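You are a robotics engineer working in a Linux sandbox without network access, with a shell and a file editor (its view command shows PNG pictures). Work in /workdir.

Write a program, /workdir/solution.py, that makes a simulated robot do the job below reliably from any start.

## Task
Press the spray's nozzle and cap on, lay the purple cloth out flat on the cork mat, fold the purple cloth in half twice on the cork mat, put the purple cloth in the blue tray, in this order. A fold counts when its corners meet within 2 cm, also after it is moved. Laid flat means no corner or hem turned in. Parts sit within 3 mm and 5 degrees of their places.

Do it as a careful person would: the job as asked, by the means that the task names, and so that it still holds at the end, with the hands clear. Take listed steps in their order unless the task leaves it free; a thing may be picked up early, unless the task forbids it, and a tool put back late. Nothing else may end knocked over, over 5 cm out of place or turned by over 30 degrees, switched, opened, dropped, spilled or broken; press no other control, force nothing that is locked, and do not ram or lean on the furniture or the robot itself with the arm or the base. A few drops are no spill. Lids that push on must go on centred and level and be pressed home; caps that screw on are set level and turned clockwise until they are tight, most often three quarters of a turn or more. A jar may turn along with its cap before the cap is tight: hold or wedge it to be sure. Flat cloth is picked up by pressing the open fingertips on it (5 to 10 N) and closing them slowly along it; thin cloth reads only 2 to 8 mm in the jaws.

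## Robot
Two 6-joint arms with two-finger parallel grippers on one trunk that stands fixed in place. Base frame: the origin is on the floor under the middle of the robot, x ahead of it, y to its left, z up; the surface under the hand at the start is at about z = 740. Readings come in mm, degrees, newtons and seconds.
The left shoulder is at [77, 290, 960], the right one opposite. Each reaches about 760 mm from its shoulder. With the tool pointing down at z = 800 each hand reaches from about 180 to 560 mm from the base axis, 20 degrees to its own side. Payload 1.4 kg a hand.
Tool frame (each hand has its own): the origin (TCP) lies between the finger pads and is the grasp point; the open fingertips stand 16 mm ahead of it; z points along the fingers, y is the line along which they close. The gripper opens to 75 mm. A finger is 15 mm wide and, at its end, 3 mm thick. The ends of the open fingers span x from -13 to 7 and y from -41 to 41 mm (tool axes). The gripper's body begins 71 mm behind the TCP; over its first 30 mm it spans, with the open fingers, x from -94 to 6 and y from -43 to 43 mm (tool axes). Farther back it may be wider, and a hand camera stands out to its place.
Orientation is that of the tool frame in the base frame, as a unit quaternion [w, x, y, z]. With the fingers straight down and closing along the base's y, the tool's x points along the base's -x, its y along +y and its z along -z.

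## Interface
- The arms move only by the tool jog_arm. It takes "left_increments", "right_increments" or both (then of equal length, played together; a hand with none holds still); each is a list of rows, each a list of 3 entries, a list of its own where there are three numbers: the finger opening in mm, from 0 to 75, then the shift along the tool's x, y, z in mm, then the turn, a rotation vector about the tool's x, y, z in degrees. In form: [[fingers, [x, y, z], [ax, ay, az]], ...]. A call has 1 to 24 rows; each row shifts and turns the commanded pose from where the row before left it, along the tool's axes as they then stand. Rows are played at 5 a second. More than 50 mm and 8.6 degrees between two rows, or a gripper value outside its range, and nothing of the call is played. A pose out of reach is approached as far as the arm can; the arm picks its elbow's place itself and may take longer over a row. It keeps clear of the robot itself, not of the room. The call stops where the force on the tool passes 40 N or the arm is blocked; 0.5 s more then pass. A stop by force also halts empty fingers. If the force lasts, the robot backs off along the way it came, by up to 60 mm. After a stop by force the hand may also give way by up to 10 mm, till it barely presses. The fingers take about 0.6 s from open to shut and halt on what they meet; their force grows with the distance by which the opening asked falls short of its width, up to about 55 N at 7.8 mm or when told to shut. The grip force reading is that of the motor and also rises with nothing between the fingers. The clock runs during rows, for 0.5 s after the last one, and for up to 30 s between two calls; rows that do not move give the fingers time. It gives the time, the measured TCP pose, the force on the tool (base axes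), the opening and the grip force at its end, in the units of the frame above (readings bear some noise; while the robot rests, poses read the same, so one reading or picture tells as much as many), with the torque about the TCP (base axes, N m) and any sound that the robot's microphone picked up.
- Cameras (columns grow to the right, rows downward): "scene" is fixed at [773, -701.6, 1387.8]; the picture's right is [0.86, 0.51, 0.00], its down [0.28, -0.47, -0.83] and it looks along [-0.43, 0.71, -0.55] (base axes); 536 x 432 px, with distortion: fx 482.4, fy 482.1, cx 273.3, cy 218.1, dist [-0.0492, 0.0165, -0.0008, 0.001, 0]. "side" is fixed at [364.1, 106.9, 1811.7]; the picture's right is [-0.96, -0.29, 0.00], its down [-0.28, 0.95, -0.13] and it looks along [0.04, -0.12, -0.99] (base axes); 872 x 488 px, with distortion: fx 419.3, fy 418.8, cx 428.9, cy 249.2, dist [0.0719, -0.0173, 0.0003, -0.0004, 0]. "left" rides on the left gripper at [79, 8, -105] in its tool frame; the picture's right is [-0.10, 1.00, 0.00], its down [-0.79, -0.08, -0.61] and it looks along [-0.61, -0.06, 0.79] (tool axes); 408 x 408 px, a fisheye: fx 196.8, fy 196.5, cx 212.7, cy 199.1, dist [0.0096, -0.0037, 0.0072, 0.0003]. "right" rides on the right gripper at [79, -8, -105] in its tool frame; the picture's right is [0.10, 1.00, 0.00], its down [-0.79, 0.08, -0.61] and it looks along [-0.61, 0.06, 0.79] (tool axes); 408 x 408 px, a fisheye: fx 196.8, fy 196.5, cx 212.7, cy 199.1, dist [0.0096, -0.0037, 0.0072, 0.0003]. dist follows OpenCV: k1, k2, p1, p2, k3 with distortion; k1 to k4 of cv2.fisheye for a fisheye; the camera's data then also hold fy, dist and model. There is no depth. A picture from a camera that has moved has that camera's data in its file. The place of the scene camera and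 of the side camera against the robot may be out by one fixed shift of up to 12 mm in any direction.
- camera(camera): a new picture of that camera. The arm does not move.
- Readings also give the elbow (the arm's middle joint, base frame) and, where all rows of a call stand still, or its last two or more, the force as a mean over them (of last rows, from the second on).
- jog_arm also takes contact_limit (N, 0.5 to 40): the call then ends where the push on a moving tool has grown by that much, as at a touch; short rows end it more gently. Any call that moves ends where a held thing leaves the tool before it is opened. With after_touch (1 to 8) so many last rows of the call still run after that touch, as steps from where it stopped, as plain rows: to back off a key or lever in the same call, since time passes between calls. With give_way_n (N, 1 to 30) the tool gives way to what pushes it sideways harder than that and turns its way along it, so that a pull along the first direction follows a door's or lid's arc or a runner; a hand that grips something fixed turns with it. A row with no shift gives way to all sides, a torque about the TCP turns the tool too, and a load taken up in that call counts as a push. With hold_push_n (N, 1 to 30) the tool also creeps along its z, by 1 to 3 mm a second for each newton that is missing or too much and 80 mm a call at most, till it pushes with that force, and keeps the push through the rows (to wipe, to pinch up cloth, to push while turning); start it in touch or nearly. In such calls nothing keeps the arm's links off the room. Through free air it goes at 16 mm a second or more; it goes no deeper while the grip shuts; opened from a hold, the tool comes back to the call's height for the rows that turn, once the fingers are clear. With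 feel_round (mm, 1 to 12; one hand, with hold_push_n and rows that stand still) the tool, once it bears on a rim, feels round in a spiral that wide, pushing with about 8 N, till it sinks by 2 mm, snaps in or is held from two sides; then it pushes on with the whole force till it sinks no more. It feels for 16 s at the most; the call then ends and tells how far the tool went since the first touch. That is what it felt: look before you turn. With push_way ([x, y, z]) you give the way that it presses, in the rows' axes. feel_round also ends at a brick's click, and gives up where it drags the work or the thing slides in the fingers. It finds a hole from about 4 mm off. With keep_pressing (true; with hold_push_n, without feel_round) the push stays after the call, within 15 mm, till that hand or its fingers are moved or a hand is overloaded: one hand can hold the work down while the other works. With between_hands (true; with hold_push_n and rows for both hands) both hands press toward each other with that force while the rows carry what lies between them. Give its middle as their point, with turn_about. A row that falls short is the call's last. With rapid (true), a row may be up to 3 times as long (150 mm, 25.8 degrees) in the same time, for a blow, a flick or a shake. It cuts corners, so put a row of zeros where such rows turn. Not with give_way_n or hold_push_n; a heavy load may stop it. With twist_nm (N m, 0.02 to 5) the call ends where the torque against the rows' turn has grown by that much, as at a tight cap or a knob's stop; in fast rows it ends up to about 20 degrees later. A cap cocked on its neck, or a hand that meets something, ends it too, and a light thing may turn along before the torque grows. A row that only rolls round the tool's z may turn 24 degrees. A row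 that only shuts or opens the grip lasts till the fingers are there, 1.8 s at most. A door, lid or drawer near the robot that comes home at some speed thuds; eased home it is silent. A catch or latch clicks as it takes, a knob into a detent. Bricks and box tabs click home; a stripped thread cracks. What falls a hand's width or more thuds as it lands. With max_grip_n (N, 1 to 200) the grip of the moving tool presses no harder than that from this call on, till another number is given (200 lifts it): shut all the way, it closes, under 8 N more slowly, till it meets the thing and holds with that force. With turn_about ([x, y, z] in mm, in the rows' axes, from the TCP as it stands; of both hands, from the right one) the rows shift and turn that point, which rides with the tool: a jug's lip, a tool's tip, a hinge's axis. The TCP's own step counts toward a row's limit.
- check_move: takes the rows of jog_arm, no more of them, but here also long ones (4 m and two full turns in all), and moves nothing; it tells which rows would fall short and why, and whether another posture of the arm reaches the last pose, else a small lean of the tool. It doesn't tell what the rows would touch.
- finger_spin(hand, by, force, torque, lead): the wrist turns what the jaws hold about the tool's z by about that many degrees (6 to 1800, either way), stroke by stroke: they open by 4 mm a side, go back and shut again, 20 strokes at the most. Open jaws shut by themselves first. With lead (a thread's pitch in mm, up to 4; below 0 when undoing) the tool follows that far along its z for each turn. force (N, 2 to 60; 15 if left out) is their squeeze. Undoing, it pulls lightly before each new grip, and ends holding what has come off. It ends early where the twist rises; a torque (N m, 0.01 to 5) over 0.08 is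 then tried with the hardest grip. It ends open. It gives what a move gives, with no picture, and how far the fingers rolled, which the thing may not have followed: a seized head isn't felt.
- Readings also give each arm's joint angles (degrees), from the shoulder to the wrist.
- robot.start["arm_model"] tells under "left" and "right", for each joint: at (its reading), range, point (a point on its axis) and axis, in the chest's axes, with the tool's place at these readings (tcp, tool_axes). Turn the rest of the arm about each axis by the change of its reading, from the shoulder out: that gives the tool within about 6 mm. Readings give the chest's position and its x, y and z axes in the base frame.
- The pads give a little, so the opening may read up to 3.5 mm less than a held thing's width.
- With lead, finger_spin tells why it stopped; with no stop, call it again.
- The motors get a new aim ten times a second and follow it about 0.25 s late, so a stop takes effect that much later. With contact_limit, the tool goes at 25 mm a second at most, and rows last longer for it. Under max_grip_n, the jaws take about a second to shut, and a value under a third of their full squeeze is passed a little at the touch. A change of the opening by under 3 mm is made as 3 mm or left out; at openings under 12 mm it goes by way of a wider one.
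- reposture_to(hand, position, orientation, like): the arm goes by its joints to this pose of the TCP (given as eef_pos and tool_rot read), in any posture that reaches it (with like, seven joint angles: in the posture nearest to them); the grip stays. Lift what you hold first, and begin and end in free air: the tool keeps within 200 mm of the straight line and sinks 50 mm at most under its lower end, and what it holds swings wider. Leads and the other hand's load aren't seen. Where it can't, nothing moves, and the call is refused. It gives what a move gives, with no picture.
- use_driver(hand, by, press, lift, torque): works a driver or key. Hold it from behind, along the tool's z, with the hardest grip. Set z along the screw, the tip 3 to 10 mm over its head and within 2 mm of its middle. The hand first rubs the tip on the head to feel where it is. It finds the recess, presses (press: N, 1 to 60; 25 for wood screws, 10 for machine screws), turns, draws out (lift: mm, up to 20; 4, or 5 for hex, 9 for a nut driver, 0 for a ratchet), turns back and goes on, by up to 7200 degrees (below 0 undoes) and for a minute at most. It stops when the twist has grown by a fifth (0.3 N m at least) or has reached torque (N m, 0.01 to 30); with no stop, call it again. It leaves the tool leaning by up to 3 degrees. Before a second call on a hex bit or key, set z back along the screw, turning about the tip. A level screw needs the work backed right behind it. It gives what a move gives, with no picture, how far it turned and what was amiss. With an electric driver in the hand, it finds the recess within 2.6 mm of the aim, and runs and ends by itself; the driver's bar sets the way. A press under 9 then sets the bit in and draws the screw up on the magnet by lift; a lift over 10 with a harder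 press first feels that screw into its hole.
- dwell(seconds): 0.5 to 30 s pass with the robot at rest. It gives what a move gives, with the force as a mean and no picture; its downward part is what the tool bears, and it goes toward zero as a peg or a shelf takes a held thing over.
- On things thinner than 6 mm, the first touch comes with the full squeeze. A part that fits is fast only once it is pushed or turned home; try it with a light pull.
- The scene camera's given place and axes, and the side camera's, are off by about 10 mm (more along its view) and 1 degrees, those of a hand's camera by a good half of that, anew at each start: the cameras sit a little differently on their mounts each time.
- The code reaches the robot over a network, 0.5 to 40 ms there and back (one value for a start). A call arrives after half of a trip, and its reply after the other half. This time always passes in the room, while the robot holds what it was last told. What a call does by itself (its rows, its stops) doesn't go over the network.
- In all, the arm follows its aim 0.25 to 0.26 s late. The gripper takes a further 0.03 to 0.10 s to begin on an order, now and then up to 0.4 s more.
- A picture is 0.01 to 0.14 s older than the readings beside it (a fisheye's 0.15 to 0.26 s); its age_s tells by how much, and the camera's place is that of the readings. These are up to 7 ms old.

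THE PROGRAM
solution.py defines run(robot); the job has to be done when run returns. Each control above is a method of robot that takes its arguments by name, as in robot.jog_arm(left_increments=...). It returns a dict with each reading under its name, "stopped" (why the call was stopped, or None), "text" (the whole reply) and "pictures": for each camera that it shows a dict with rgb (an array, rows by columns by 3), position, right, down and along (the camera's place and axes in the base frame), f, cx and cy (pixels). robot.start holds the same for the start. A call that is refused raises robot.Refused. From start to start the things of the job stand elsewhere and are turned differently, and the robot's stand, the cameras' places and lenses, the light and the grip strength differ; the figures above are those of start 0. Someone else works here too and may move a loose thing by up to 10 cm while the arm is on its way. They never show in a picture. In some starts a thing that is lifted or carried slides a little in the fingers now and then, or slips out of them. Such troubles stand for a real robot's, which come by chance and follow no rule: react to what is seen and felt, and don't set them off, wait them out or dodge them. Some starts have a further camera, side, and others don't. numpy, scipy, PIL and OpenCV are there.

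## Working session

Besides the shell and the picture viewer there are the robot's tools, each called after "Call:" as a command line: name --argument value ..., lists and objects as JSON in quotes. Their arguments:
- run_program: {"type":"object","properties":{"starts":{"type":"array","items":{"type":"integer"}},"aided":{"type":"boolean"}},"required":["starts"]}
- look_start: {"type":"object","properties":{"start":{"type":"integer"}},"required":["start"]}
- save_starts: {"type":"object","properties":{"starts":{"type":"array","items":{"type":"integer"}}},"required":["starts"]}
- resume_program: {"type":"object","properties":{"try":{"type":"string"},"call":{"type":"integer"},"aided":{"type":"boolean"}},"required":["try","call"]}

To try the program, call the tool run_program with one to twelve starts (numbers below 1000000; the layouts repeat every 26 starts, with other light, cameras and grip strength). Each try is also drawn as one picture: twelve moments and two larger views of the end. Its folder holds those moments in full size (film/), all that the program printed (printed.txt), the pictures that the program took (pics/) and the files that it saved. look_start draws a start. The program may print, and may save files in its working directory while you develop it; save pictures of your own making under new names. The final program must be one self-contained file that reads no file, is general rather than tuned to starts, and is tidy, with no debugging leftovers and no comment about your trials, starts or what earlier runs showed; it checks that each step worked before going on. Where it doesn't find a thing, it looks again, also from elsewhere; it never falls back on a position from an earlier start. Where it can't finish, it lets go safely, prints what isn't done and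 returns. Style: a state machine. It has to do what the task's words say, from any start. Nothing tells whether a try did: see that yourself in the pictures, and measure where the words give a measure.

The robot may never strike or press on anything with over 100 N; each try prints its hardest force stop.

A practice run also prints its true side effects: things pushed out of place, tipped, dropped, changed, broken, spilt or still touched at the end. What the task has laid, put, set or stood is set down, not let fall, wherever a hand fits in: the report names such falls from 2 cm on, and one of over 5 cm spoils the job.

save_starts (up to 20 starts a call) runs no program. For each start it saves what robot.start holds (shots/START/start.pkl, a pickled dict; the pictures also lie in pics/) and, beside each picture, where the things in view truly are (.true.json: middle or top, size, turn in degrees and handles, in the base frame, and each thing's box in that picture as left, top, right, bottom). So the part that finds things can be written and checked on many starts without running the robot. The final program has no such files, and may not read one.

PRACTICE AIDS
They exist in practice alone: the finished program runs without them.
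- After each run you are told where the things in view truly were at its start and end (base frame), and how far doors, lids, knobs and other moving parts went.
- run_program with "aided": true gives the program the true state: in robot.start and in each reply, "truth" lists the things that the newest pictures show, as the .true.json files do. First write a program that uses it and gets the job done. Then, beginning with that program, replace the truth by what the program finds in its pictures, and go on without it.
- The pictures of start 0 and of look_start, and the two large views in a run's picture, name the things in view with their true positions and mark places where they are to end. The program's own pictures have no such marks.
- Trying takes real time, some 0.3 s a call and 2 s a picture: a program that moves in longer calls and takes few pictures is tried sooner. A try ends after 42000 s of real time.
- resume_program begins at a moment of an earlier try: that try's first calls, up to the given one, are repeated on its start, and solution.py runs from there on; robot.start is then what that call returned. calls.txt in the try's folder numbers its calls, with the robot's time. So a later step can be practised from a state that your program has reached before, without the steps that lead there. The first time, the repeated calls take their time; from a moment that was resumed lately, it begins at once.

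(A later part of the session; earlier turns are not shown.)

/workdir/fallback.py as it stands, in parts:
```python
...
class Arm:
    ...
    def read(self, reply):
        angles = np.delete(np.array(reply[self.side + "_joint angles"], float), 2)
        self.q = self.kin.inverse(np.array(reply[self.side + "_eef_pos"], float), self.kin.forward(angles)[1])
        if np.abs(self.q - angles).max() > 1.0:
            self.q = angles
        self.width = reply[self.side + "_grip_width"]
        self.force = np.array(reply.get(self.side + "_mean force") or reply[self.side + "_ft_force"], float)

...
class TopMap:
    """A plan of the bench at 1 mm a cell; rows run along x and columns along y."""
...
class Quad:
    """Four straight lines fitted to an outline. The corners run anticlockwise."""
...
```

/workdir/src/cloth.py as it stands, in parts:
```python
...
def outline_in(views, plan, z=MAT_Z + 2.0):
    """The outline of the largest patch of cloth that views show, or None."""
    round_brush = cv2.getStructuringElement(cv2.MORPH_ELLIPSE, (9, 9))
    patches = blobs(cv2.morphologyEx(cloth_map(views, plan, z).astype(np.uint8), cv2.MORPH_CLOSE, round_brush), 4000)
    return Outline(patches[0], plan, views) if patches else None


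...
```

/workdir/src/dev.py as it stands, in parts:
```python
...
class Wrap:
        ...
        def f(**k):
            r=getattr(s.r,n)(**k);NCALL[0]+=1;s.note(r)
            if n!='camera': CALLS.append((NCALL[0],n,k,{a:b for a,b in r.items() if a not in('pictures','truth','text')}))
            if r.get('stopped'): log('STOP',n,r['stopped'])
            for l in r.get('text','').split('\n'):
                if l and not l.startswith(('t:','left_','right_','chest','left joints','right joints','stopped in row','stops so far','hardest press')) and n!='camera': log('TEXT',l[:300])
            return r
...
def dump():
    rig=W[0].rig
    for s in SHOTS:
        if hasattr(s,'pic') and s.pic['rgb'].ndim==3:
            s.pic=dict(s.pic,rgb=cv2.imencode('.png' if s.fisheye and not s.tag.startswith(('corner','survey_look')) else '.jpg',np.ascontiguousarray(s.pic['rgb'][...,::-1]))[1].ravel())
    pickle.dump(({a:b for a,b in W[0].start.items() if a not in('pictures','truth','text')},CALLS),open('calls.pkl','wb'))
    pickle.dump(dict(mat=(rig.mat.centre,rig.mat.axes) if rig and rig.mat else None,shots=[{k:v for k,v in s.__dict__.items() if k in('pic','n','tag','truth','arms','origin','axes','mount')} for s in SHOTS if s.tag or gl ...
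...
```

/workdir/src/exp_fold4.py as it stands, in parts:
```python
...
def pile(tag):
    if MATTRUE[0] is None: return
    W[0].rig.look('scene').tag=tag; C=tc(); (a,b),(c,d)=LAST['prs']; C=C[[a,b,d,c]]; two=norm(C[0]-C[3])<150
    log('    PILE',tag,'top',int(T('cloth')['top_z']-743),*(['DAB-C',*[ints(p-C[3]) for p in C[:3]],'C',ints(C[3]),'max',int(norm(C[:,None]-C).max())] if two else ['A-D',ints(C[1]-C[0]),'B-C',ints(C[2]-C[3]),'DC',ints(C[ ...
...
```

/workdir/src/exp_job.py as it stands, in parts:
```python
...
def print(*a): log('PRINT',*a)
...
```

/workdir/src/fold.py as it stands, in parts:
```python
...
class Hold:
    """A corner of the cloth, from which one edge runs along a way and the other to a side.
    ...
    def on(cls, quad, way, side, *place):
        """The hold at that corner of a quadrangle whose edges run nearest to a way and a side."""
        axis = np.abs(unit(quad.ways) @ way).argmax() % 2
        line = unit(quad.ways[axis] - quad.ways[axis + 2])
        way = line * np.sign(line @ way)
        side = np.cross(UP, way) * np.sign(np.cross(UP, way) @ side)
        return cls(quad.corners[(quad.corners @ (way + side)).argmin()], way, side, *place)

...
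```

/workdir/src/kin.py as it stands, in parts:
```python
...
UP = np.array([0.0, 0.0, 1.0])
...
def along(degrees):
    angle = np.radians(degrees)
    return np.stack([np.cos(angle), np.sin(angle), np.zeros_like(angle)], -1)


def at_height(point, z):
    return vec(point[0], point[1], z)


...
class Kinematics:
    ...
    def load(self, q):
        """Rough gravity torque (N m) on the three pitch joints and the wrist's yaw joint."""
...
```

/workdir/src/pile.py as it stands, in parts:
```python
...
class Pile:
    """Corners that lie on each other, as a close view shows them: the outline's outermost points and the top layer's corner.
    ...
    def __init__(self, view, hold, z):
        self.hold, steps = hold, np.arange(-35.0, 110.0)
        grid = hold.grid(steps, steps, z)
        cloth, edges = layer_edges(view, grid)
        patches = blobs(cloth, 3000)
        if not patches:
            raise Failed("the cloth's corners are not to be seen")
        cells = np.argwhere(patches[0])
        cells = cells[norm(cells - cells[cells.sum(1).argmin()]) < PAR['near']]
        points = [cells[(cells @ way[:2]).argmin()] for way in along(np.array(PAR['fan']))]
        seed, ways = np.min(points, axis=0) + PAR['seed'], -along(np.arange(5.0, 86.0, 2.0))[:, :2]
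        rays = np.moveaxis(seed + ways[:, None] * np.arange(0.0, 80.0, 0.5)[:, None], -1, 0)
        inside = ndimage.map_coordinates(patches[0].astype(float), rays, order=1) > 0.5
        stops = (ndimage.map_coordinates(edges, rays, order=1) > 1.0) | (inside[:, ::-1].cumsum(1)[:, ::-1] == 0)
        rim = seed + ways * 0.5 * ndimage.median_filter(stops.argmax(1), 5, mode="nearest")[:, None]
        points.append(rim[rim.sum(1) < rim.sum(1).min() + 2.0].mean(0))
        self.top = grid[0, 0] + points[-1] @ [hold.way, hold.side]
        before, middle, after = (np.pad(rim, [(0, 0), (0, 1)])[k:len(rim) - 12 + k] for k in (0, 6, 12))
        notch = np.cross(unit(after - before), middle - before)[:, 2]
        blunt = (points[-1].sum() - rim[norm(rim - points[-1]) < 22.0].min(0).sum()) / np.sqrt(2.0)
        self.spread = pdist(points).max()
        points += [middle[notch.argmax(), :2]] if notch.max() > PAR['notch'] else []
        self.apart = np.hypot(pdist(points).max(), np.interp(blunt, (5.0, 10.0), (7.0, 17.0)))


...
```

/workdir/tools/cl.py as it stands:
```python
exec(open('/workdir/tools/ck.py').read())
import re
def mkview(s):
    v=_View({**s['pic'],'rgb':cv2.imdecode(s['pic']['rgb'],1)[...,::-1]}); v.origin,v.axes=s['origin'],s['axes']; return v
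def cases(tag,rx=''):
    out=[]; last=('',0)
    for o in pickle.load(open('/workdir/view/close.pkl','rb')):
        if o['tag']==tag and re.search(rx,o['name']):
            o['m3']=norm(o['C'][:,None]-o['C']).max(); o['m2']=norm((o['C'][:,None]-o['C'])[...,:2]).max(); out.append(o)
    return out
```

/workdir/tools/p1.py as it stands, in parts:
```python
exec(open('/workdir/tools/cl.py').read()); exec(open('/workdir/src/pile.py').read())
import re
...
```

```bash
cd /workdir; cat > tools/geo.py <<'E'
# cache outline + pile features for fold2/tray/fold1 cases
exec(open('/workdir/tools/cl.py').read())
src=open('/workdir/src/pile.py').read().replace("        self.spread = pdist(points).max()\n","        self.spread = pdist(points).max(); self.points=np.array(points)-35.; self.blunt=blunt; self.notch=notch.max(); self.npt=middle[notch.argmax(), :2]-35.\n")
exec(src)
class Q: pass
out=[]
for tag in ('fold2','tray','fold1'):
  for o in cases(tag):
    if tag!='fold1' and o['m2']>60: continue
    if tag=='fold1' and not o['name'].startswith(('141','140','139')): continue
    try:
        if 'mount' in o and len(o['mount'])==4 and np.ndim(o['mount'][0])==1: h=Hold(*o['mount'][:3],0.); v=mkview(o['views'][0])
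        else: q=Q(); q.corners=o['quad']; q.ways=np.roll(q.corners,-1,0)-q.corners; h=Hold.on(q,along(90.),along(180.),0.); v=mkview(o['views'][1])
        sv=[mkview(s) for s in o['survey']]
        c=o['C'].mean(0); plan=TopMap(c-[330,330,0],c+[330,330,0])
        seen=outline_in(sv,plan,747. if tag=='tray' else 745.)
        p=Pile(v,h,750.); q=Quad(seen)
        B=np.array([h.way,h.side,UP]); f=lambda x:(x-at_height(h.corner,743.))@B.T
        out.append(dict(name=o['name'],tag=tag,m2=o['m2'],m3=o['m3'],C=f(o['C']),pts=f(seen.points)[:,:2],quad=f(q.corners)[:,:2],area=seen.area,P=p.points,blunt=p.blunt,notch=p.notch,npt=p.npt,spread=p.spread,apart=p.apart))
    except Exception as e: print(o['name'],repr(e)[:80])
pickle.dump(out,open('/workdir/view/geo.pkl','wb')); print(len(out))
E
time tools/py tools/geo.py 2>&1 | tail; cat > /tmp/g1.py <<'E'
import pickle,numpy as np
np.set_printoptions(precision=0,suppress=True,linewidth=220)
G=[o for o in pickle.load(open('/workdir/view/geo.pkl','rb')) if o['tag']!='fold1' and o['spread']<26]
I=lambda x:str(np.round(x).astype(int).tolist()).replace(' ','')
for o in sorted(G,key=lambda o:o['m3']):
    p=o['pts']; K=p[(p@[1,-1]).argmax()]; M=p[(p@[-1,1]).argmax()]; X=p[(p@[1,1]).argmax()]; L=p[(p@[1,1]).argmin()]
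    print(o['name'].ljust(11),o['tag'][0],'%2d %2d | %2d %2d'%(o['m3'],o['m2'],o['spread'],o['apart']),'a%.3f'%o['area'],'DABC',I(o['C'][:,:2]),'top',I(o['P'][-1]),'L',I(L),'K',I(K),'M',I(M),'X',I(X))
E
python3 /tmp/g1.py
```

```text
239
139/1:304   t 13 10 |  9 11 a0.242 DABC [[9,3],[0,2],[-1,1],[4,-3]] top [11,4] L [6,2] K [155,4] M [23,145] X [151,137]
141/59:889  t 13  6 |  5 15 a0.247 DABC [[6,5],[1,5],[0,5],[1,6]] top [6,6] L [7,5] K [148,4] M [16,147] X [156,150]
140/61:768  f 13 10 | 12 13 a0.245 DABC [[1,9],[6,1],[8,4],[9,2]] top [0,11] L [4,3] K [136,-3] M [3,145] X [144,146]
140/61:1171 t 13  7 | 15 16 a0.259 DABC [[3,8],[-1,8],[-3,12],[2,11]] top [8,8] L [6,6] K [155,3] M [15,152] X [166,144]
140/61:1136 f 14 11 | 16 17 a0.260 DABC [[10,6],[3,9],[0,12],[3,12]] top [14,6] L [2,8] K [141,6] M [3,157] X [146,153]
141/54:898  t 14 12 |  3  7 a0.250 DABC [[5,10],[-1,11],[2,22],[2,13]] top [3,11] L [12,3] K [148,5] M [16,154] X [157,143]
141/72:648  f 14 11 | 25 26 a0.256 DABC [[15,7],[15,8],[5,13],[10,10]] top [23,4] L [6,9] K [143,1] M [8,158] X [135,157]
139/1:266   f 14 11 |  9 12 a0.250 DABC [[7,6],[1,3],[3,1],[8,-5]] top [7,6] L [4,-2] K [142,-4] M [-4,142] X [140,148]
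139/6:825   f 15 15 | 12 14 a0.258 DABC [[16,3],[12,0],[2,9],[3,3]] top [14,1] L [3,5] K [139,2] M [-2,150] X [144,152]
139/6:801   f 15 14 | 12 14 a0.257 DABC [[15,3],[12,0],[2,10],[3,3]] top [14,6] L [2,5] K [139,2] M [-2,150] X [143,152]
139/10:637  f 15 15 | 16 19 a0.259 DABC [[15,1],[0,5],[9,11],[6,13]] top [16,4] L [1,4] K [139,5] M [6,157] X [139,155]
119/4:333   f 16 14 | 14 16 a0.261 DABC [[12,5],[1,12],[3,18],[4,12]] top [12,7] L [4,8] K [143,4] M [7,159] X [144,156]
139/23:918  f 16 14 | 16 17 a0.259 DABC [[14,5],[2,8],[6,6],[0,9]] top [17,7] L [4,5] K [140,3] M [1,152] X [144,152]
139/10:609  f 16 15 | 15 16 a0.258 DABC [[14,2],[-1,5],[9,11],[5,13]] top [15,3] L [3,2] K [144,10] M [5,157] X [138,155]
140/61:747  f 16 11 | 16 17 a0.245 DABC [[1,10],[7,2],[8,4],[9,3]] top [0,11] L [3,4] K [135,-3] M [2,144] X [143,146]
141/91:903  f 16 10 | 17 20 a0.269 DABC [[14,1],[10,8],[17,8],[15,11]] top [15,11] L [12,3] K [139,0] M [-5,143] X [151,148]
140/61:1115 f 16 12 | 20 22 a0.260 DABC [[12,7],[4,9],[0,12],[4,12]] top [17,7] L [3,7] K [142,7] M [3,156] X [144,153]
140/61:969  f 17 16 | 20 21 a0.255 DABC [[16,8],[0,13],[8,6],[6,8]] top [19,8] L [5,6] K [143,-3] M [4,148] X [148,148]
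141/54:864  f 17 16 | 18 20 a0.262 DABC [[15,7],[8,7],[4,19],[10,11]] top [9,7] L [5,10] K [148,4] M [7,155] X [148,153]
139/18:297  f 17 16 | 22 23 a0.256 DABC [[16,2],[2,5],[1,8],[2,9]] top [20,21] L [3,5] K [140,4] M [1,154] X [137,154]
140/61:948  f 17 17 | 21 25 a0.255 DABC [[17,8],[1,13],[8,6],[6,8]] top [22,11] L [4,9] K [143,-4] M [5,148] X [150,149]
140/66:977  f 18 15 | 19 23 a0.259 DABC [[4,13],[-1,12],[14,17],[4,14]] top [6,12] L [1,8] K [143,6] M [3,155] X [142,151]
139/18:273  f 18 15 | 24 25 a0.255 DABC [[16,3],[2,6],[1,9],[2,10]] top [21,23] L [3,5] K [139,4] M [1,154] X [137,153]
141/64:498  f 18 14 | 25 26 a0.267 DABC [[19,4],[15,8],[29,6],[22,12]] top [24,8] L [14,2] K [151,1] M [6,132] X [161,146]
119/4:309   f 18 13 | 20 21 a0.263 DABC [[13,10],[2,16],[6,21],[5,15]] top [15,11] L [5,8] K [144,8] M [8,161] X [147,157]
141/56:322  f 18 17 | 16 17 a0.244 DABC [[11,7],[3,7],[20,3],[17,2]] top [11,12] L [4,7] K [147,-4] M [15,145] X [149,146]
140/76:877  f 18 18 |  7 10 a0.238 DABC [[9,4],[4,2],[15,17],[0,8]] top [3,5] L [5,1] K [133,-1] M [8,146] X [144,143]
141/72:401  f 18 18 | 10 14 a0.261 DABC [[12,5],[4,2],[6,20],[3,19]] top [14,8] L [7,4] K [142,8] M [11,165] X [141,158]
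141/72:436  t 18 16 | 10 22 a0.256 DABC [[8,4],[-3,4],[0,19],[-1,18]] top [10,5] L [5,10] K [147,10] M [15,158] X [150,155]
139/13:513  t 19 13 | 14 15 a0.250 DABC [[11,6],[5,6],[-1,14],[0,13]] top [13,6] L [7,9] K [150,6] M [18,155] X [165,141]
141/72:380  f 19 18 |  9 22 a0.259 DABC [[13,4],[3,4],[6,19],[4,20]] top [13,8] L [6,5] K [143,9] M [9,163] X [141,157]
140/61:803  t 20 17 | 18 19 a0.263 DABC [[-4,10],[2,3],[6,3],[10,0]] top [-1,11] L [5,5] K [155,2] M [8,145] X [159,148]
140/76:856  f 20 13 | 10 14 a0.238 DABC [[9,7],[4,6],[11,17],[0,9]] top [10,8] L [8,0] K [133,0] M [7,146] X [144,144]
119/19:347  f 20 12 | 12 20 a0.260 DABC [[16,10],[4,10],[5,14],[7,8]] top [15,14] L [6,6] K [147,3] M [3,152] X [148,153]
119/9:445   f 20 16 | 12 22 a0.254 DABC [[12,15],[3,1],[4,12],[6,11]] top [9,13] L [5,-2] K [138,2] M [4,156] X [139,153]
141/56:356  t 20 19 | 18 19 a0.258 DABC [[9,8],[-1,9],[18,5],[14,2]] top [13,5] L [5,9] K [162,-1] M [23,147] X [169,133]
140/72:868  t 21 21 | 11 16 a0.251 DABC [[1,2],[-5,8],[8,21],[0,7]] top [-2,6] L [1,5] K [153,0] M [13,149] X [143,146]
139/13:476  f 21 15 | 19 21 a0.260 DABC [[16,5],[10,5],[2,11],[3,12]] top [19,5] L [3,12] K [145,6] M [6,155] X [149,153]
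140/76:689  t 21 20 | 15 16 a0.262 DABC [[16,5],[3,2],[1,7],[1,18]] top [15,1] L [8,6] K [155,12] M [18,158] X [168,157]
139/17:871  t 21 21 | 22 23 a0.245 DABC [[24,5],[8,11],[3,6],[5,7]] top [28,4] L [13,5] K [158,13] M [33,152] X [157,143]
141/78:718  f 21 18 | 11 13 a0.245 DABC [[2,11],[7,16],[3,2],[2,-1]] top [1,12] L [3,0] K [136,-5] M [-4,146] X [132,145]
119/19:323  f 21 12 | 13 21 a0.260 DABC [[16,10],[4,9],[5,14],[6,7]] top [17,14] L [7,5] K [145,2] M [3,153] X [148,152]
141/76:476  f 21 18 | 16 23 a0.251 DABC [[13,14],[9,0],[1,17],[2,9]] top [18,11] L [12,-1] K [141,1] M [3,154] X [143,150]
140/72:812  f 22 21 |  5  8 a0.237 DABC [[6,1],[2,0],[13,20],[7,5]] top [7,2] L [4,-2] K [134,-3] M [4,148] X [136,147]
141/59:854  f 22 19 |  6 16 a0.262 DABC [[10,11],[6,11],[2,12],[15,27]] top [8,15] L [7,5] K [147,6] M [8,158] X [147,152]
141/76:455  f 22 18 | 16 24 a0.251 DABC [[13,17],[10,0],[1,16],[2,8]] top [12,18] L [11,0] K [141,0] M [2,152] X [142,150]
140/72:833  f 23 22 |  6  9 a0.237 DABC [[7,0],[2,0],[14,19],[7,5]] top [9,1] L [3,0] K [136,-1] M [5,148] X [138,147]
140/76:911  t 23 23 |  6  9 a0.253 DABC [[2,9],[-3,5],[17,17],[3,3]] top [2,6] L [4,4] K [152,3] M [9,149] X [154,147]
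119/9:422   f 23 18 | 12 24 a0.252 DABC [[15,15],[2,1],[4,11],[5,9]] top [12,12] L [6,-4] K [136,-1] M [3,154] X [135,153]
140/66:956  f 23 16 | 10 22 a0.260 DABC [[12,20],[1,11],[15,20],[5,15]] top [9,19] L [4,5] K [144,6] M [6,155] X [144,151]
139/17:620  f 23 20 | 23 24 a0.262 DABC [[7,15],[14,15],[24,4],[26,9]] top [8,19] L [9,4] K [150,-1] M [9,140] X [155,151]
139/17:833  f 23 23 | 23 24 a0.267 DABC [[22,-1],[14,8],[6,7],[3,12]] top [24,-1] L [3,7] K [145,5] M [0,152] X [145,156]
139/17:596  f 23 20 | 23 24 a0.261 DABC [[7,15],[13,14],[23,3],[25,8]] top [6,19] L [7,8] K [147,-2] M [6,138] X [153,151]
139/23:956  t 23 23 | 20 22 a0.252 DABC [[10,19],[-3,25],[7,5],[2,2]] top [11,23] L [7,3] K [159,8] M [23,156] X [154,141]
139/23:268  f 23 14 | 15 38 a0.253 DABC [[16,3],[11,3],[2,6],[2,7]] top [17,8] L [5,4] K [142,0] M [4,149] X [139,148]
119/11:264  f 24 24 | 25 26 a0.264 DABC [[21,3],[11,6],[-1,13],[8,12]] top [20,5] L [0,12] K [145,6] M [0,154] X [143,153]
139/13:452  f 25 17 | 20 23 a0.258 DABC [[18,7],[10,6],[1,10],[3,11]] top [22,10] L [2,12] K [147,8] M [6,155] X [147,153]
139/17:805  f 25 22 | 22 23 a0.267 DABC [[22,-1],[15,9],[6,8],[4,13]] top [25,0] L [8,3] K [146,7] M [0,154] X [146,155]
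119/7:309   f 25 25 |  9 12 a0.244 DABC [[19,6],[14,1],[36,-3],[15,12]] top [22,6] L [14,-3] K [154,-5] M [28,140] X [144,141]
119/4:825   f 25 24 | 17 31 a0.262 DABC [[23,18],[0,9],[4,27],[3,19]] top [16,16] L [4,3] K [147,10] M [6,161] X [138,156]
141/56:645  f 25 25 | 17 18 a0.266 DABC [[17,2],[4,7],[26,8],[29,7]] top [19,3] L [4,5] K [153,1] M [7,135] X [155,151]
139/3:750   f 26 25 | 19 20 a0.255 DABC [[16,0],[10,17],[6,24],[3,10]] top [16,1] L [5,6] K [141,1] M [2,152] X [143,149]
139/3:722   f 26 26 | 18 20 a0.256 DABC [[16,1],[10,18],[5,25],[3,13]] top [16,2] L [6,7] K [142,3] M [2,154] X [142,151]
139/3:788   t 26 26 | 17 21 a0.258 DABC [[7,0],[0,20],[-4,24],[-5,8]] top [9,0] L [5,7] K [145,5] M [6,160] X [151,148]
141/56:572  f 26 25 | 16 27 a0.269 DABC [[17,2],[4,7],[27,7],[30,6]] top [19,5] L [6,4] K [154,-2] M [8,132] X [160,150]
141/56:593  f 26 26 | 15 16 a0.270 DABC [[17,3],[4,6],[27,7],[30,6]] top [19,4] L [5,3] K [158,1] M [8,132] X [160,150]
141/56:619  f 26 26 | 16 18 a0.270 DABC [[17,2],[3,7],[26,8],[29,7]] top [19,5] L [5,4] K [154,0] M [9,136] X [158,149]
141/56:671  f 26 26 | 17 18 a0.268 DABC [[18,2],[3,7],[26,8],[29,7]] top [19,3] L [4,6] K [159,6] M [9,137] X [156,151]
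141/56:697  f 26 26 | 17 18 a0.268 DABC [[17,3],[3,8],[26,8],[29,7]] top [20,4] L [4,4] K [157,3] M [8,137] X [155,151]
141/56:723  f 26 26 | 16 17 a0.266 DABC [[18,3],[3,8],[26,9],[29,7]] top [18,4] L [4,5] K [155,4] M [8,138] X [152,151]
119/7:827   f 27 14 | 17 24 a0.251 DABC [[14,16],[3,7],[6,9],[11,2]] top [10,20] L [5,1] K [142,0] M [8,151] X [144,151]
139/1:522   f 27 24 | 16 25 a0.255 DABC [[18,1],[2,20],[15,17],[5,2]] top [20,3] L [6,1] K [140,-3] M [1,146] X [143,149]
141/64:788  f 27 27 | 17 23 a0.245 DABC [[7,16],[0,9],[27,14],[10,0]] top [8,18] L [2,7] K [141,-1] M [6,145] X [148,148]
141/64:809  f 27 27 | 18 20 a0.245 DABC [[3,14],[0,9],[27,14],[11,1]] top [2,17] L [2,8] K [140,-3] M [7,145] X [151,146]
139/1:587   t 28 28 | 17 18 a0.261 DABC [[16,-3],[-1,19],[11,9],[0,-4]] top [18,-2] L [6,1] K [163,-6] M [11,139] X [149,144]
139/1:550   f 29 26 | 16 25 a0.256 DABC [[19,0],[2,21],[15,16],[4,1]] top [20,2] L [5,1] K [143,-2] M [1,145] X [147,146]
140/76:654  f 29 28 | 17 19 a0.253 DABC [[20,9],[7,0],[5,8],[-1,28]] top [22,11] L [8,0] K [144,9] M [9,156] X [144,153]
141/64:844  t 29 29 | 21 23 a0.263 DABC [[0,16],[-4,14],[26,16],[12,2]] top [-1,18] L [6,6] K [158,4] M [10,153] X [149,152]
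140/76:633  f 30 28 | 16 18 a0.252 DABC [[19,8],[7,0],[5,7],[-2,27]] top [22,10] L [8,0] K [141,6] M [9,156] X [141,154]
119/15:460  f 30 23 | 22 23 a0.250 DABC [[23,1],[3,9],[17,8],[0,6]] top [21,18] L [9,-1] K [142,-1] M [4,147] X [138,149]
141/91:938  t 31 30 | 10 13 a0.281 DABC [[12,6],[8,13],[38,12],[38,13]] top [15,7] L [13,5] K [175,3] M [33,149] X [178,147]
119/7:803   f 31 23 | 23 29 a0.247 DABC [[8,21],[1,12],[9,5],[14,-2]] top [10,22] L [3,5] K [140,-4] M [8,145] X [146,146]
119/15:483  f 31 21 | 21 39 a0.253 DABC [[23,10],[4,3],[15,9],[2,10]] top [19,21] L [8,-1] K [145,3] M [9,153] X [140,151]
141/78:752  t 32 30 | 19 22 a0.244 DABC [[0,19],[18,21],[-2,1],[-2,-3]] top [-2,18] L [2,0] K [147,1] M [4,142] X [139,141]
140/61:1339 f 33 33 | 25 26 a0.267 DABC [[13,5],[-1,13],[28,30],[28,16]] top [15,4] L [14,-4] K [154,-1] M [9,141] X [155,144]
140/74:523  f 34 34 | 21 42 a0.261 DABC [[30,2],[2,3],[0,20],[5,16]] top [21,16] L [4,4] K [137,2] M [5,160] X [134,159]
140/64:609  f 37 28 | 20 21 a0.242 DABC [[36,14],[14,-1],[8,9],[18,0]] top [9,20] L [12,0] K [140,-7] M [18,146] X [148,143]
real	0m46.902s
user	0m44.718s
sys	0m3.545s
```

```bash
cd /workdir; cat > /tmp/g2.py <<'E'
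import pickle,numpy as np
import matplotlib; matplotlib.use('Agg')
E
python3 /tmp/g2.py 2>&1 | tail -1; cat > /tmp/g2.py <<'E'
import pickle,numpy as np
np.set_printoptions(precision=2,suppress=True,linewidth=220)
G=[o for o in pickle.load(open('/workdir/view/geo.pkl','rb')) if o['tag']!='fold1' and o['m2']<45]
seen=set();H=[]
for o in G:
    k=(o['name'].split(':')[0],o['tag'],int(o['name'].split(':')[1])//200)
    if k not in seen: seen.add(k); H.append(o)
n=np.linalg.norm
for tag in ('fold2','tray'):
  R=[]
  for o in H:
    if o['tag']!=tag: continue
    p=o['pts']; K=p[(p@[1,-1]).argmax()]; M=p[(p@[-1,1]).argmax()]; X=p[(p@[1,1]).argmax()]; L=p[(p@[1,1]).argmin()]
    near=p[n(p-L,axis=1)<35]; Lm=near.min(0)
    nk=p[n(p-K,axis=1)<30]; nm=p[n(p-M,axis=1)<30]
    q=o['quad']; Kq=q[(q@[1,-1]).argmax()]; Mq=q[(q@[-1,1]).argmax()]; Xq=q[(q@[1,1]).argmax()]; Lq=q[(q@[1,1]).argmin()]
    C=o['C'][:,:2]; lo=C.min(0)
    R.append([o['name'],*(C[2:].max(0)-lo),*(C.mean(0)-lo),nk[:,0].max()-Lm[0],nm[:,1].max()-Lm[1],n(Kq-Lq),n(Mq-Lq),n(X-L),n(Xq-Lq),n(Kq-Mq),o['area']*1000,*(o['P'][-1]-o['P'].min(0)),o['m3'],o['apart'],n(C[2:].mean(0)-lo)])
  A=np.array([r[1:] for r in R],float); names='hid0 hid1 mean0 mean1 KL ML KLq MLq XL XLq KMq area top0 top1 m3 apart hid'.split()
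  print(tag,len(A)); cc=np.corrcoef(A.T)
  print(' '*6,*['%5s'%s for s in names])
  for i in (0,1,2,3,14,16): print('%6s'%names[i],*['%5.2f'%x for x in cc[i]])
  for y,xs in ((0,[4]),(0,[4,12]),(0,[6]),(0,[6,12]),(2,[4]),(1,[5]),(1,[7]),(1,[5,13]),(3,[5])):
    X=np.c_[A[:,xs],np.ones(len(A))]; w=np.linalg.lstsq(X,A[:,y],rcond=None)[0]; print(names[y],[names[x] for x in xs],w,'res',(X@w-A[:,y]).std().round(1),'sd',A[:,y].std().round(1))
  for r in sorted(R,key=lambda r:r[-3]): print(r[0].ljust(12),*['%5d'%x for x in r[1:]])
E
python3 /tmp/g2.py
```

```text
ModuleNotFoundError: No module named 'matplotlib'
fold2 72
        hid0  hid1 mean0 mean1    KL    ML   KLq   MLq    XL   XLq   KMq  area  top0  top1    m3 apart   hid
  hid0  1.00  0.04  0.82  0.17  0.61 -0.38  0.54 -0.42  0.26  0.51 -0.39  0.02  0.04 -0.07  0.44  0.24  0.75
  hid1  0.04  1.00  0.14  0.82  0.14  0.57  0.16  0.55  0.09  0.21  0.17  0.23  0.23 -0.19  0.41  0.07  0.56
 mean0  0.82  0.14  1.00  0.25  0.64 -0.16  0.60 -0.26  0.25  0.52 -0.15  0.20  0.34 -0.16  0.65  0.39  0.76
 mean1  0.17  0.82  0.25  1.00  0.22  0.37  0.20  0.35  0.08  0.17  0.04  0.11  0.24  0.01  0.59  0.27  0.59
    m3  0.44  0.41  0.65  0.59  0.40  0.05  0.41 -0.04  0.08  0.29 -0.10  0.09  0.33  0.08  1.00  0.51  0.57
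   hid  0.75  0.56  0.76  0.59  0.63  0.15  0.58  0.08  0.32  0.56 -0.03  0.32  0.20 -0.20  0.57  0.28  1.00
hid0 ['KL'] [   1.24 -174.63] res 8.1 sd 10.2
hid0 ['KL', 'top0'] [   1.31   -0.14 -183.56] res 8.0 sd 10.2
hid0 ['KLq'] [   0.89 -120.94] res 8.6 sd 10.2
hid0 ['KLq', 'top0'] [   0.99   -0.18 -133.07] res 8.4 sd 10.2
mean0 ['KL'] [  0.59 -79.49] res 3.5 sd 4.6
hid1 ['ML'] [  0.67 -92.61] res 6.5 sd 7.9
hid1 ['MLq'] [  0.57 -75.92] res 6.6 sd 7.9
hid1 ['ML', 'top1'] [  0.65  -0.06 -89.16] res 6.4 sd 7.9
mean1 ['ML'] [  0.21 -25.46] res 3.6 sd 3.8
141/76:744       7     7     4     4   146   150   147   148   200   210   209   247    39    39    10    52     7
141/72:648       4     6     6     2   152   165   153   159   196   210   218   256    16     1    14    26     5
139/1:266        7     5     3     6   151   148   148   143   202   206   214   250     5     9    14    12     5
139/6:801        1     9     6     3   148   154   145   151   203   212   215   257    12     4    15    14     6
139/23:918       5     4     5     2   148   155   146   153   203   213   216   259    15     1    16    17     3
139/10:609      10    11     7     5   145   161   146   159   203   211   218   258    14     0    16    16    12
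140/61:747       8     2     5     2   143   151   143   148   199   209   208   245     0     9    16    17     7
141/91:903       6    10     3     6   149   156   145   152   201   219   219   269    11     8    16    20    10
140/61:1115      3     4     5     2   147   160   145   159   203   216   214   260    16     1    16    22     5
141/54:864       5    12     4     4   152   159   151   157   201   218   213   262     7     1    17    20     8
140/61:948       7     1     7     2   151   152   150   149   201   214   211   255    21     4    17    25     6
139/18:273       1     7     4     3   148   158   148   156   200   210   216   255    19    18    18    25     6
141/64:498      13     7     6     3   155   149   153   148   206   225   212   267    22     6    18    26    11
119/4:309        4    11     4     5   148   165   147   164   205   221   212   262    12     1    18    21     9
141/56:322      16     0     9     2   150   149   152   148   200   212   203   244     8    11    18    17    15
141/72:401       3    17     3     9   149   167   148   167   204   214   218   261     9     3    18    14    17
139/18:705       9    12     3     5   152   153   156   149   202   217   203   247    15    33    18    34     8
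141/72:380       2    15     3     7   148   167   148   166   202   212   218   259     9     3    19    22    15
139/23:646      17     1     9     2   149   152   147   148   196   212   212   253    22    11    20    32    10
140/76:856      11    11     6     4   138   151   135   149   198   209   202   237    10     1    20    14     9
141/78:718       1     3     1     8   146   150   147   148   193   203   214   245     0    11    21    13     1
119/19:323       1     7     3     2   150   156   149   154   203   215   213   259    13     6    21    21     3
141/91:765      14     0     9     5   150   149   146   145   195   205   216   250    21     0    21    28    11
139/18:502      12     3     8     4   151   147   148   142   197   214   215   258    21     8    22    38    10
140/72:812      10    19     4     6   140   153   138   149   199   204   205   236     5     1    22     8    14
141/59:854      13    15     6     4   150   158   149   159   203   218   214   262     4     3    22    16    10
141/76:455       0    16     5    10   146   156   146   153   199   209   212   251    10    16    22    24    12
139/6:414        5    13    10     9   149   156   150   152   194   207   213   248    26     0    22    37     9
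119/9:422        3     9     4     7   146   160   144   155   203   208   215   251    10     9    23    24     9
140/66:956      14     8     7     5   148   158   147   157   201   215   215   260     8     7    23    22    11
139/17:620      19     5    10     6   157   153   156   151   206   220   212   262     4    16    23    24    18
139/17:596      18     5    10     6   157   153   155   150   204   218   213   260     3    15    23    24    17
139/23:268       0     3     5     1   147   154   147   151   197   209   214   252    15     4    23    38     3
139/13:452       1     5     6     2   148   159   147   157   202   218   210   258    20     5    25    23     5
139/17:805       1    13     7     7   150   162   149   157   205   217   219   267    19     0    25    23    11
141/60:387      24     3    16     4   158   149   160   148   208   224   205   258    10    10    25    33    24
140/66:513       3     3     3     5   147   153   146   150   204   213   209   252     0    25    25    30     2
119/7:309       21    15     7     7   158   148   160   141   194   208   208   243     8     3    25    12    13
119/4:825        4    17     7     9   152   163   152   164   203   212   220   262    17     5    25    31    14
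140/56:610      22     1    12     3   152   158   146   152   201   214   211   254    15     2    25    29    19
140/59:678      23     7     9     7   143   149   139   143   197   212   197   235    12    23    26    38    14
140/60:1285     24     5    13     8   150   145   145   141   203   211   197   236     1    18    26    43    21
139/3:722        2    24     5    13   148   159   147   157   197   213   214   256    13     0    26    20    18
141/56:572      25     4    15     3   157   153   159   150   212   223   214   269    16     1    26    27    24
141/56:619      26     5    15     3   159   156   159   152   211   222   215   269    16     1    26    18    25
119/11:240       8    10    11     6   152   157   150   156   198   212   221   263    26     0    26    30    11
140/54:590       1     6     9     3   147   165   145   162   203   215   219   262    16    28    26    35     5
139/1:522       12    15     7     8   148   150   147   147   201   212   213   254    16     0    27    25    11
141/64:788      26    13    10     9   146   150   144   148   203   214   202   245     8    17    27    23    19
141/64:809      26    13     9     8   146   150   145   148   203   214   202   245     1    16    27    20    19
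141/91:322       6     5    12     5   142   151   140   151   198   213   203   243    26    11    27    31     4
141/76:240      21    26    14    14   149   164   149   164   206   219   204   249    29    19    28    31    21
119/25:396       1    20     8     7   150   162   150   157   198   213   215   256    28     0    29    31    14
141/59:472      28    10    13     6   149   152   144   148   204   217   216   264     1    12    29    33    25
140/76:633       6    27     8    10   150   158   147   155   203   213   210   252    14     9    30    18    17
119/15:460      16     7    10     5   150   153   152   149   197   207   214   250    19    16    30    23    10
119/16:374       3    23     5    12   146   172   149   173   198   212   217   255    38    39    30    51    22
119/7:803       12     6     7    10   150   150   148   148   201   213   205   246    10    23    31    29    11
140/61:437       0     9     5     5   145   156   141   152   194   205   216   249     0    25    32    27     4
119/25:420       1    24     7    10   151   165   152   160   199   215   216   260    27     0    33    32    18
140/61:1339     29    25    18    11   161   150   160   153   204   221   216   267    14     1    33    26    34
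140/74:523       5    17     8     8   149   162   148   161   201   209   222   260    18    12    34    42    16
139/5:886        2     8     8    11   149   152   148   149   207   214   211   256    29     9    35    35     4
119/9:204        9    33    10    19   152   173   150   169   199   215   217   260    21     1    35    32    30
119/11:478      22    36    15    19   156   170   157   162   205   222   222   276    24     0    36    31    36
119/16:565       1     0     4     6   147   151   146   146   203   209   210   249    30    38    36    48     0
140/64:609       9    10    10     6   143   150   144   144   197   210   204   242     3    19    37    21     7
119/7:487       35    16    21     9   158   159   158   152   209   220   211   259    35     0    39    40    29
119/12:810      17    22    13    13   160   172   162   172   207   224   212   265    35     4    39    49    23
141/67:509      35     4    24     3   160   152   169   132   196   218   214   260    36     6    40    37    30
119/25:614      35    16    14    10   160   147   162   144   201   224   193   244    17     8    40    56    26
119/4:478       36    13    19    13   163   143   162   141   200   222   210   261    27    13    44    44    29
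tray 19
        hid0  hid1 mean0 mean1    KL    ML   KLq   MLq    XL   XLq   KMq  area  top0  top1    m3 apart   hid
  hid0  1.00  0.04  0.89  0.08  0.75 -0.01  0.72 -0.11  0.20  0.37  0.61  0.65 -0.32  0.10  0.48 -0.09  0.80
  hid1  0.04  1.00 -0.06  0.54 -0.12  0.43 -0.19  0.33 -0.01 -0.19  0.48  0.22 -0.05 -0.34  0.28 -0.15  0.45
 mean0  0.89 -0.06  1.00  0.14  0.87  0.05  0.86 -0.04  0.21  0.45  0.57  0.66 -0.06  0.10  0.67  0.09  0.77
 mean1  0.08  0.54  0.14  1.00 -0.00  0.14  0.03  0.12 -0.38 -0.46  0.60  0.08 -0.20  0.33  0.73  0.28  0.26
    m3  0.48  0.28  0.67  0.73  0.51  0.09  0.52  0.05 -0.08 -0.03  0.71  0.44 -0.15  0.22  1.00  0.25  0.54
   hid  0.80  0.45  0.77  0.26  0.61  0.42  0.51  0.25  0.34  0.51  0.68  0.81 -0.20 -0.18  0.54 -0.10  1.00
hid0 ['KL'] [   1.15 -170.14] res 6.2 sd 9.4
hid0 ['KL', 'top0'] [   1.26   -0.64 -180.31] res 4.7 sd 9.4
hid0 ['KLq'] [   0.84 -120.92] res 6.5 sd 9.4
hid0 ['KLq', 'top0'] [   0.94   -0.68 -130.28] res 4.9 sd 9.4
mean0 ['KL'] [  0.49 -69.85] res 1.7 sd 3.4
hid1 ['ML'] [  0.48 -64.83] res 6.1 sd 6.7
hid1 ['MLq'] [  0.32 -39.04] res 6.3 sd 6.7
hid1 ['ML', 'top1'] [  0.39  -0.17 -49.73] res 6.0 sd 6.7
mean1 ['ML'] [ 0.09 -7.18] res 3.5 sd 3.5
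139/1:304        4     4     4     4   153   146   154   145   197   213   201   242     9     6    13    11     3
141/59:889       1     0     2     0   147   153   144   150   207   219   199   247     5     0    13    15     0
140/61:1171      4     3     3     1   153   154   152   152   210   223   205   258     8     1    13    16     4
141/54:898       3    12     2     3   149   157   147   155   200   220   201   250     3     0    14     7     7
139/18:335       4     3     5     2   154   145   151   140   213   217   204   251    20    21    14    27     4
141/72:436       2    15     3     7   148   164   145   159   205   220   206   255    10     0    18    22    14
139/13:513       0     8     4     4   150   158   146   154   205   222   199   250    11     1    19    15     8
140/61:803      14     3     7     4   157   147   155   145   209   222   210   263     1     9    20    19    11
141/56:356      19     2    11     3   162   155   162   146   205   223   206   257    14     1    20    19    17
140/72:868      13    19     6     7   156   152   153   147   199   210   211   250     3     4    21    16    15
140/76:689       0    16     4     6   156   160   151   160   220   222   207   262    14     0    21    16    10
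139/17:871       2     2     7     2   157   157   162   159   199   218   199   244    22     0    21    23     2
140/76:911      19    14     7     5   154   151   154   149   207   215   208   253     2     2    23     9    14
139/23:956       9     2     6    10   156   157   159   158   201   216   207   251     8    20    23    22     6
139/3:788        1    24     4    13   149   163   147   162   202   216   212   258    14     0    26    21    16
139/1:587       11    13     7     9   164   144   166   138   202   214   217   260    17     1    28    18     9
141/64:844      29    13    12     9   158   159   158   157   204   219   212   262     1    15    29    23    23
141/91:938      30     6    16     4   173   158   176   155   217   235   214   280     7     0    31    13    30
141/78:752       0     3     5    12   151   146   149   143   196   208   207   243     0    19    32    22     1
```

```bash
cd /workdir; cat > tools/sp.py <<'E'
import re,glob,sys,numpy as np,pickle
def load(runs):
  S=[]
  for r in runs:
    for d in sorted(glob.glob(f'/workdir/runs/{r}_*')):
      cur=None; last=None; st=None; seq=[]
      for l in open(d+'/dev.txt'):
        n=int(re.match(r'\[(\d+)',l)[1]) if l[0]=='[' else 0
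        m=re.search(r'STATE (\w+) (\S+)',l)
        if m:
            st=m[1]
            if last is not None and 'next' not in last: last['next']=st
            if st in('spread_cloth','open_strip','open_square','fetch_cloth'): cur=dict(kind=st,t=float(m[2]),before=last,n=n,name=d.split('/')[-1],fail=None); seq.append(cur)
        m=re.search(r'QUAD (\w+) area (\S+) sides \[(.*?)\] gaps \[(.*?)\] wob (\S+)',l)
        if m:
            last=dict(tag=m[1],area=float(m[2]),sides=np.array(m[3].split(),float),gaps=np.array(m[4].split(),float),wob=float(m[5]),n=n)
            if cur and 'after' not in cur: cur['after']=last
        m=re.search(r'TRUE (\w+) (\S+) top (\S+) sides \[(.*?)\] z \[(.*?)\]',l)
        if m: last.update(open=float(m[2]),ts=np.array(m[4].split(),float),z=np.array(m[5].split(),float))
        if cur and 'after' not in cur:
            if 'FAILED' in l: cur['fail']=l.split('FAILED')[1].strip()[:60]
            if '   rake' in l: cur['how']='E'
            if '   pinch' in l: cur['how']='P'
            m=re.search(r'tension (\S+) (\S+) (\S+)',l)
            if m: cur['w']=float(m[2])
            m=re.search(r'   laid (\S+) (\S+) (\S+) (\S+) \[',l)
            if m: cur.update(way=float(m[1]),turn=float(m[2]),w0=float(m[3]))
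            if 'grips' in l or 'mark' in l: cur['mark']=l.strip()
      S.append(seq)
  return S
if __name__=='__main__':
  for seq in load(sys.argv[1:]):
    if not seq: continue
    print(seq[0]['name'][9:],end=': ')
    for s in seq:
        a=s.get('after'); 
        if not a: continue
        k={'spread_cloth':'','open_strip':'S','open_square':'Q','fetch_cloth':'F'}[s['kind']]
        print(k+(s.get('how','?') if k in('','S') else '')+{1:'>',-1:'<',None:''}[s.get('way')]+('%d'%s['w'] if 'w' in s else '')+('!' if s['fail'] else '')+':%d'%(100*a['area']),end=' ')
        if a.get('next')=='fold_first': print('|',end=' ')
    print()
E
python3 tools/sp.py 141 140; grep -h -B1 -A6 "STATE spread_cloth" runs/141_start59/dev.txt | head -20 | cut -c1-250
```

```text
54: F:23 E<231:34 E>236:80 P>263:77 E<259:96 | SP>226:95 E<275:100 E>282:95 E!:37 P>206:75 E<284:93 E>282:91 E289!:50 P<194:89 P>263:95 E<262:99 | SP>224:48 E>298:74 E<252:91 E>270:92 E<276:98 | 
56: F:30 P>286:43 P<230:71 P<255:94 E>285:97 E<267:97 | Q:26 E<173:38 E>168:64 E<283:96 | P>101:22 F:38 E<258:44 E>276:96 | SP>233:48 E<335:44 
59: F:31 E>321:56 P<258:97 | Q:38 E>321:64 E!:39 P<190:87 E>290:98 E<279:99 | Q:36 E>232:42 E<298:50 E>339:44 P<213:81 E>282:96 | SP>231:50 E<288:56 E>281:98 | Q:43 E>301:69 E<264:97 | 
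60: F:40 E>258:48 E<274:98 | SP>246:52 E<226:77 P>268:97 | Q:18 P<171:22 P>121:24 P>206:83 E<253:96 | SP>223:52 E<285:93 E>257:95 E<290:94 P<232:88 E>261:93 | SP>220:96 E<268:97 E>263:94 P>262:90 
63: F:27 E!:31 P<246:42 E>257:91 E<276:94 | SP>246:91 E<276:98 | SP>240:51 E>283:60 E<319:55 P>188:68 E<268:94 | SP>231:92 E<279:96 | SP>237:54 E<231:91 E>280:98 
64: F:42 E<196:81 E>244:90 E272!:54 P<221:90 P>270:97 | Q:43 E<325:61 E>266:96 E<259:98 | Q:39 E>248:72 P>270:96 | Q:33 E>243:86 E<276:97 | Q:25 F:19 E<238:48 
67: F:36 E>301:49 P!:35 P>288:49 P<261:78 E>294:96 | SP>233:93 E<275:99 E>282:100 | Q:24 P>134:34 E<272:49 E>272:96 E<275:97 E>253:96 | SP>214:92 E!:36 P>201:63 P>225:93 E<266:97 P<265:93 
70: F:37 E<339:49 E>275:91 E<271:98 | SP>235:46 E<221:96 E283!:38 P>193:54 E277!:59 P<257:65 F:41 E>246:85 E<277:98 | 
72: F:36 E>243:44 E<218:95 E>273:94 E<274:97 | SP>220:90 E<273:98 | Q:40 E329!:34 P<221:56 E>215:87 E<277:98 | Q:35 E>270:49 E>282:56 E>294:74 E<259:93 | SP>226:96 E<270:99 E>279:97 | 
76: F:32 E>336:46 E<268:95 | Q:24 E>219:42 E<333:48 E>261:69 E<281:97 | Q:38 E>254:96 | E!:40 E<258:81 E>281:98 | Q:25 E233!:19 P<122:19 P<134:23 P>179:33 E>306:59 
78: F:45 E<321:70 E>249:97 | SP>230:86 E<273:97 | Q:43 E>298:84 E<278:97 E>266:98 P>270:96 E296!:31 F:36 E<258:73 E>282:97 E<255:95 E>269:98 | Q:38 E<338:43 E>269:88 E<275:98 | 
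91: F:36 E322!:40 P>262:53 P<256:73 E>273:96 E<282:97 | Q:37 E>278:55 E<300:98 E>255:98 E<276:100 | SP>216:47 P<249:87 E>282:95 E<296:96 P<248:81 E>241:97 | Q:40 E>266:97 | 
54: F:22 E<249:28 E>225:74 E230!:41 P>314:47 E<273:97 | Q:39 E>253:38 P>129:34 P>255:30 F:36 E<284:36 P<315:33 P>237:88 E<290:94 E>272:96 P!:94 E>271:96 E<260:96 P>270:93 E<265:97 | SP>229:93 E<273:98 | Q:31 E<308:53 E>268:82 
56: F:42 E<241:55 E>278:96 E<276:91 E>269:94 P<244:88 E>265:97 | Q:36 E>278:94 E<275:88 E>272:93 P<250:82 E>255:91 E!:32 P>160:36 P<263:66 E>265:90 P<249:35 F:42 E!:28 P<171:36 P>324:48 P<229:76 E>236:82 E<238:81 E>235:84 P!:45 P<229:48 F:25 
59: F:31 E>316:42 E<223:76 P>269:99 | Q:33 E>266:46 E>283:56 E<288:57 P>211:97 | SP>235:86 E<268:99 | Q:27 E>256:31 P<240:49 E>330:52 P<214:61 P>239:80 P>278:74 E>285:83 E<264:98 P>270:98 | 
60: F:33 E<332:38 P>180:69 E<231:99 | SP>235:85 E!:38 P<288:70 E>267:96 | Q:34 E>221:88 E<236:93 E>261:93 E<287:94 | SP>234:80 E<277:98 E>267:94 E<282:98 | SP>234:96 E<273:96 E>282:95 E<284:95 E>270:93 E<283:98 | Q:24 ?!:24 ?!:21 
61: F:28 E<335:44 E>247:88 E<279:98 | Q:39 E>265:42 P<201:44 P>208:47 P<206:51 P>257:56 E<242:89 E>281:99 | Q:50 E<277:67 E>280:99 | Q:38 E<268:70 E>273:95 | Q:33 E>311:65 E<277:97 | 
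64: F:28 E<287:37 E>255:98 | Q:37 E>256:54 E<325:69 E>271:95 E<259:97 | Q:44 E>216:46 P<272:49 P>189:85 E<254:94 | SP>232:95 | SP>212:87 E<242:95 | SP>226:48 E>302:74 E>271:85 E<263:96 | 
66: F:28 E>241:62 E<261:92 E>273:96 | Q:38 E>263:97 | SP>210:44 E>297:86 E!:47 P>245:54 P<232:80 E<266:92 P<245:91 E>287:92 E<276:97 | Q:37 E>267:44 E<274:49 P>227:77 E251!:30 P>219:72 E<269:100 | E<263:37 P>247:62 P<233:74 
72: F:32 E<280:76 E>279:98 | SP>222:42 E<276:50 E>266:45 P<217:60 E>272:96 | Q:35 E<274:33 P>238:36 P<258:28 P>216:49 E<270:95 | SP>213:94 E<280:96 | SP>229:84 E<262:96 | SP>234:93 E<294:93 
74: F:36 E<335:39 P>219:71 E<263:99 | Q:38 E>277:41 P<247:46 P>331:43 P<192:46 P>211:81 E<268:86 E>273:95 P<342:33 F:42 E<251:45 P>173:87 E<254:81 P!:37 P>194:43 P>204:39 F:22 E<263:39 E<308:38 P>187:34 P<292:28 P>191:62 E<180:82 
76: F:30 E<334:46 E>256:45 P>201:80 E<200:85 E>250:84 P!:80 E<261:96 | Q:24 E<211:76 P>280:82 E<273:98 | Q:32 E<235:31 P>253:42 P<216:67 P>281:81 E<267:96 | SP>225:49 E<252:94 E>281:93 E<254:92 P<236:84 E>253:93 
[79]    TRUE look 0.29 top 793.0 sides [100. 195. 133. 186.] z [ 4.  1. 23.  1.]
[79] STATE spread_cloth 105.6
[79]    chooseR 40 [(0, 19), (2, 38)]
[83]    hover left (-55, 12) 0.0
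[85]    hover right (-40, 12) 0.0
[85]    corner [-2,0] 0:[2,-1,4]
[85]    corner [0,-10] 2:[37,29,23]
[89]    rake [('l', 21.0, (-55, 12), '[-4,2,2]', 2.0, 6), ('r', 21.0, (-40, 12), '[0,1,2]', 2.3, 6)]
--
[114]    TRUE look 0.53 top 775.0 sides [282. 169.  78. 262.] z [6. 5. 3. 2.]
[114] STATE spread_cloth 160.2
[114]    choose 14 [(0, 28), (1, 28)]
[118]    hover left (-44, 25) 0.0
[120]    hover right (0, 10) 0.0
[124]    pinch [('l', [-8.5, -10.4, 1.7], 2.0, np.float64(5.8)), ('r', [4.1, 5.3, 1.7], 2.0, np.float64(8.1))]
[133]    tension 3.8 258 276
[136]    laid -1.0 -49.94 224.07 266.99 [((3, 27), (3, 24, 1), (7, 25)), ((50, 9), (49, 11, -1), (52, 10))] 14
--
[229]    TRUE look 0.39 top 774.0 sides [271.  84. 188. 180.] z [3. 1. 2. 2.]
[229] STATE spread_cloth 335.6
```

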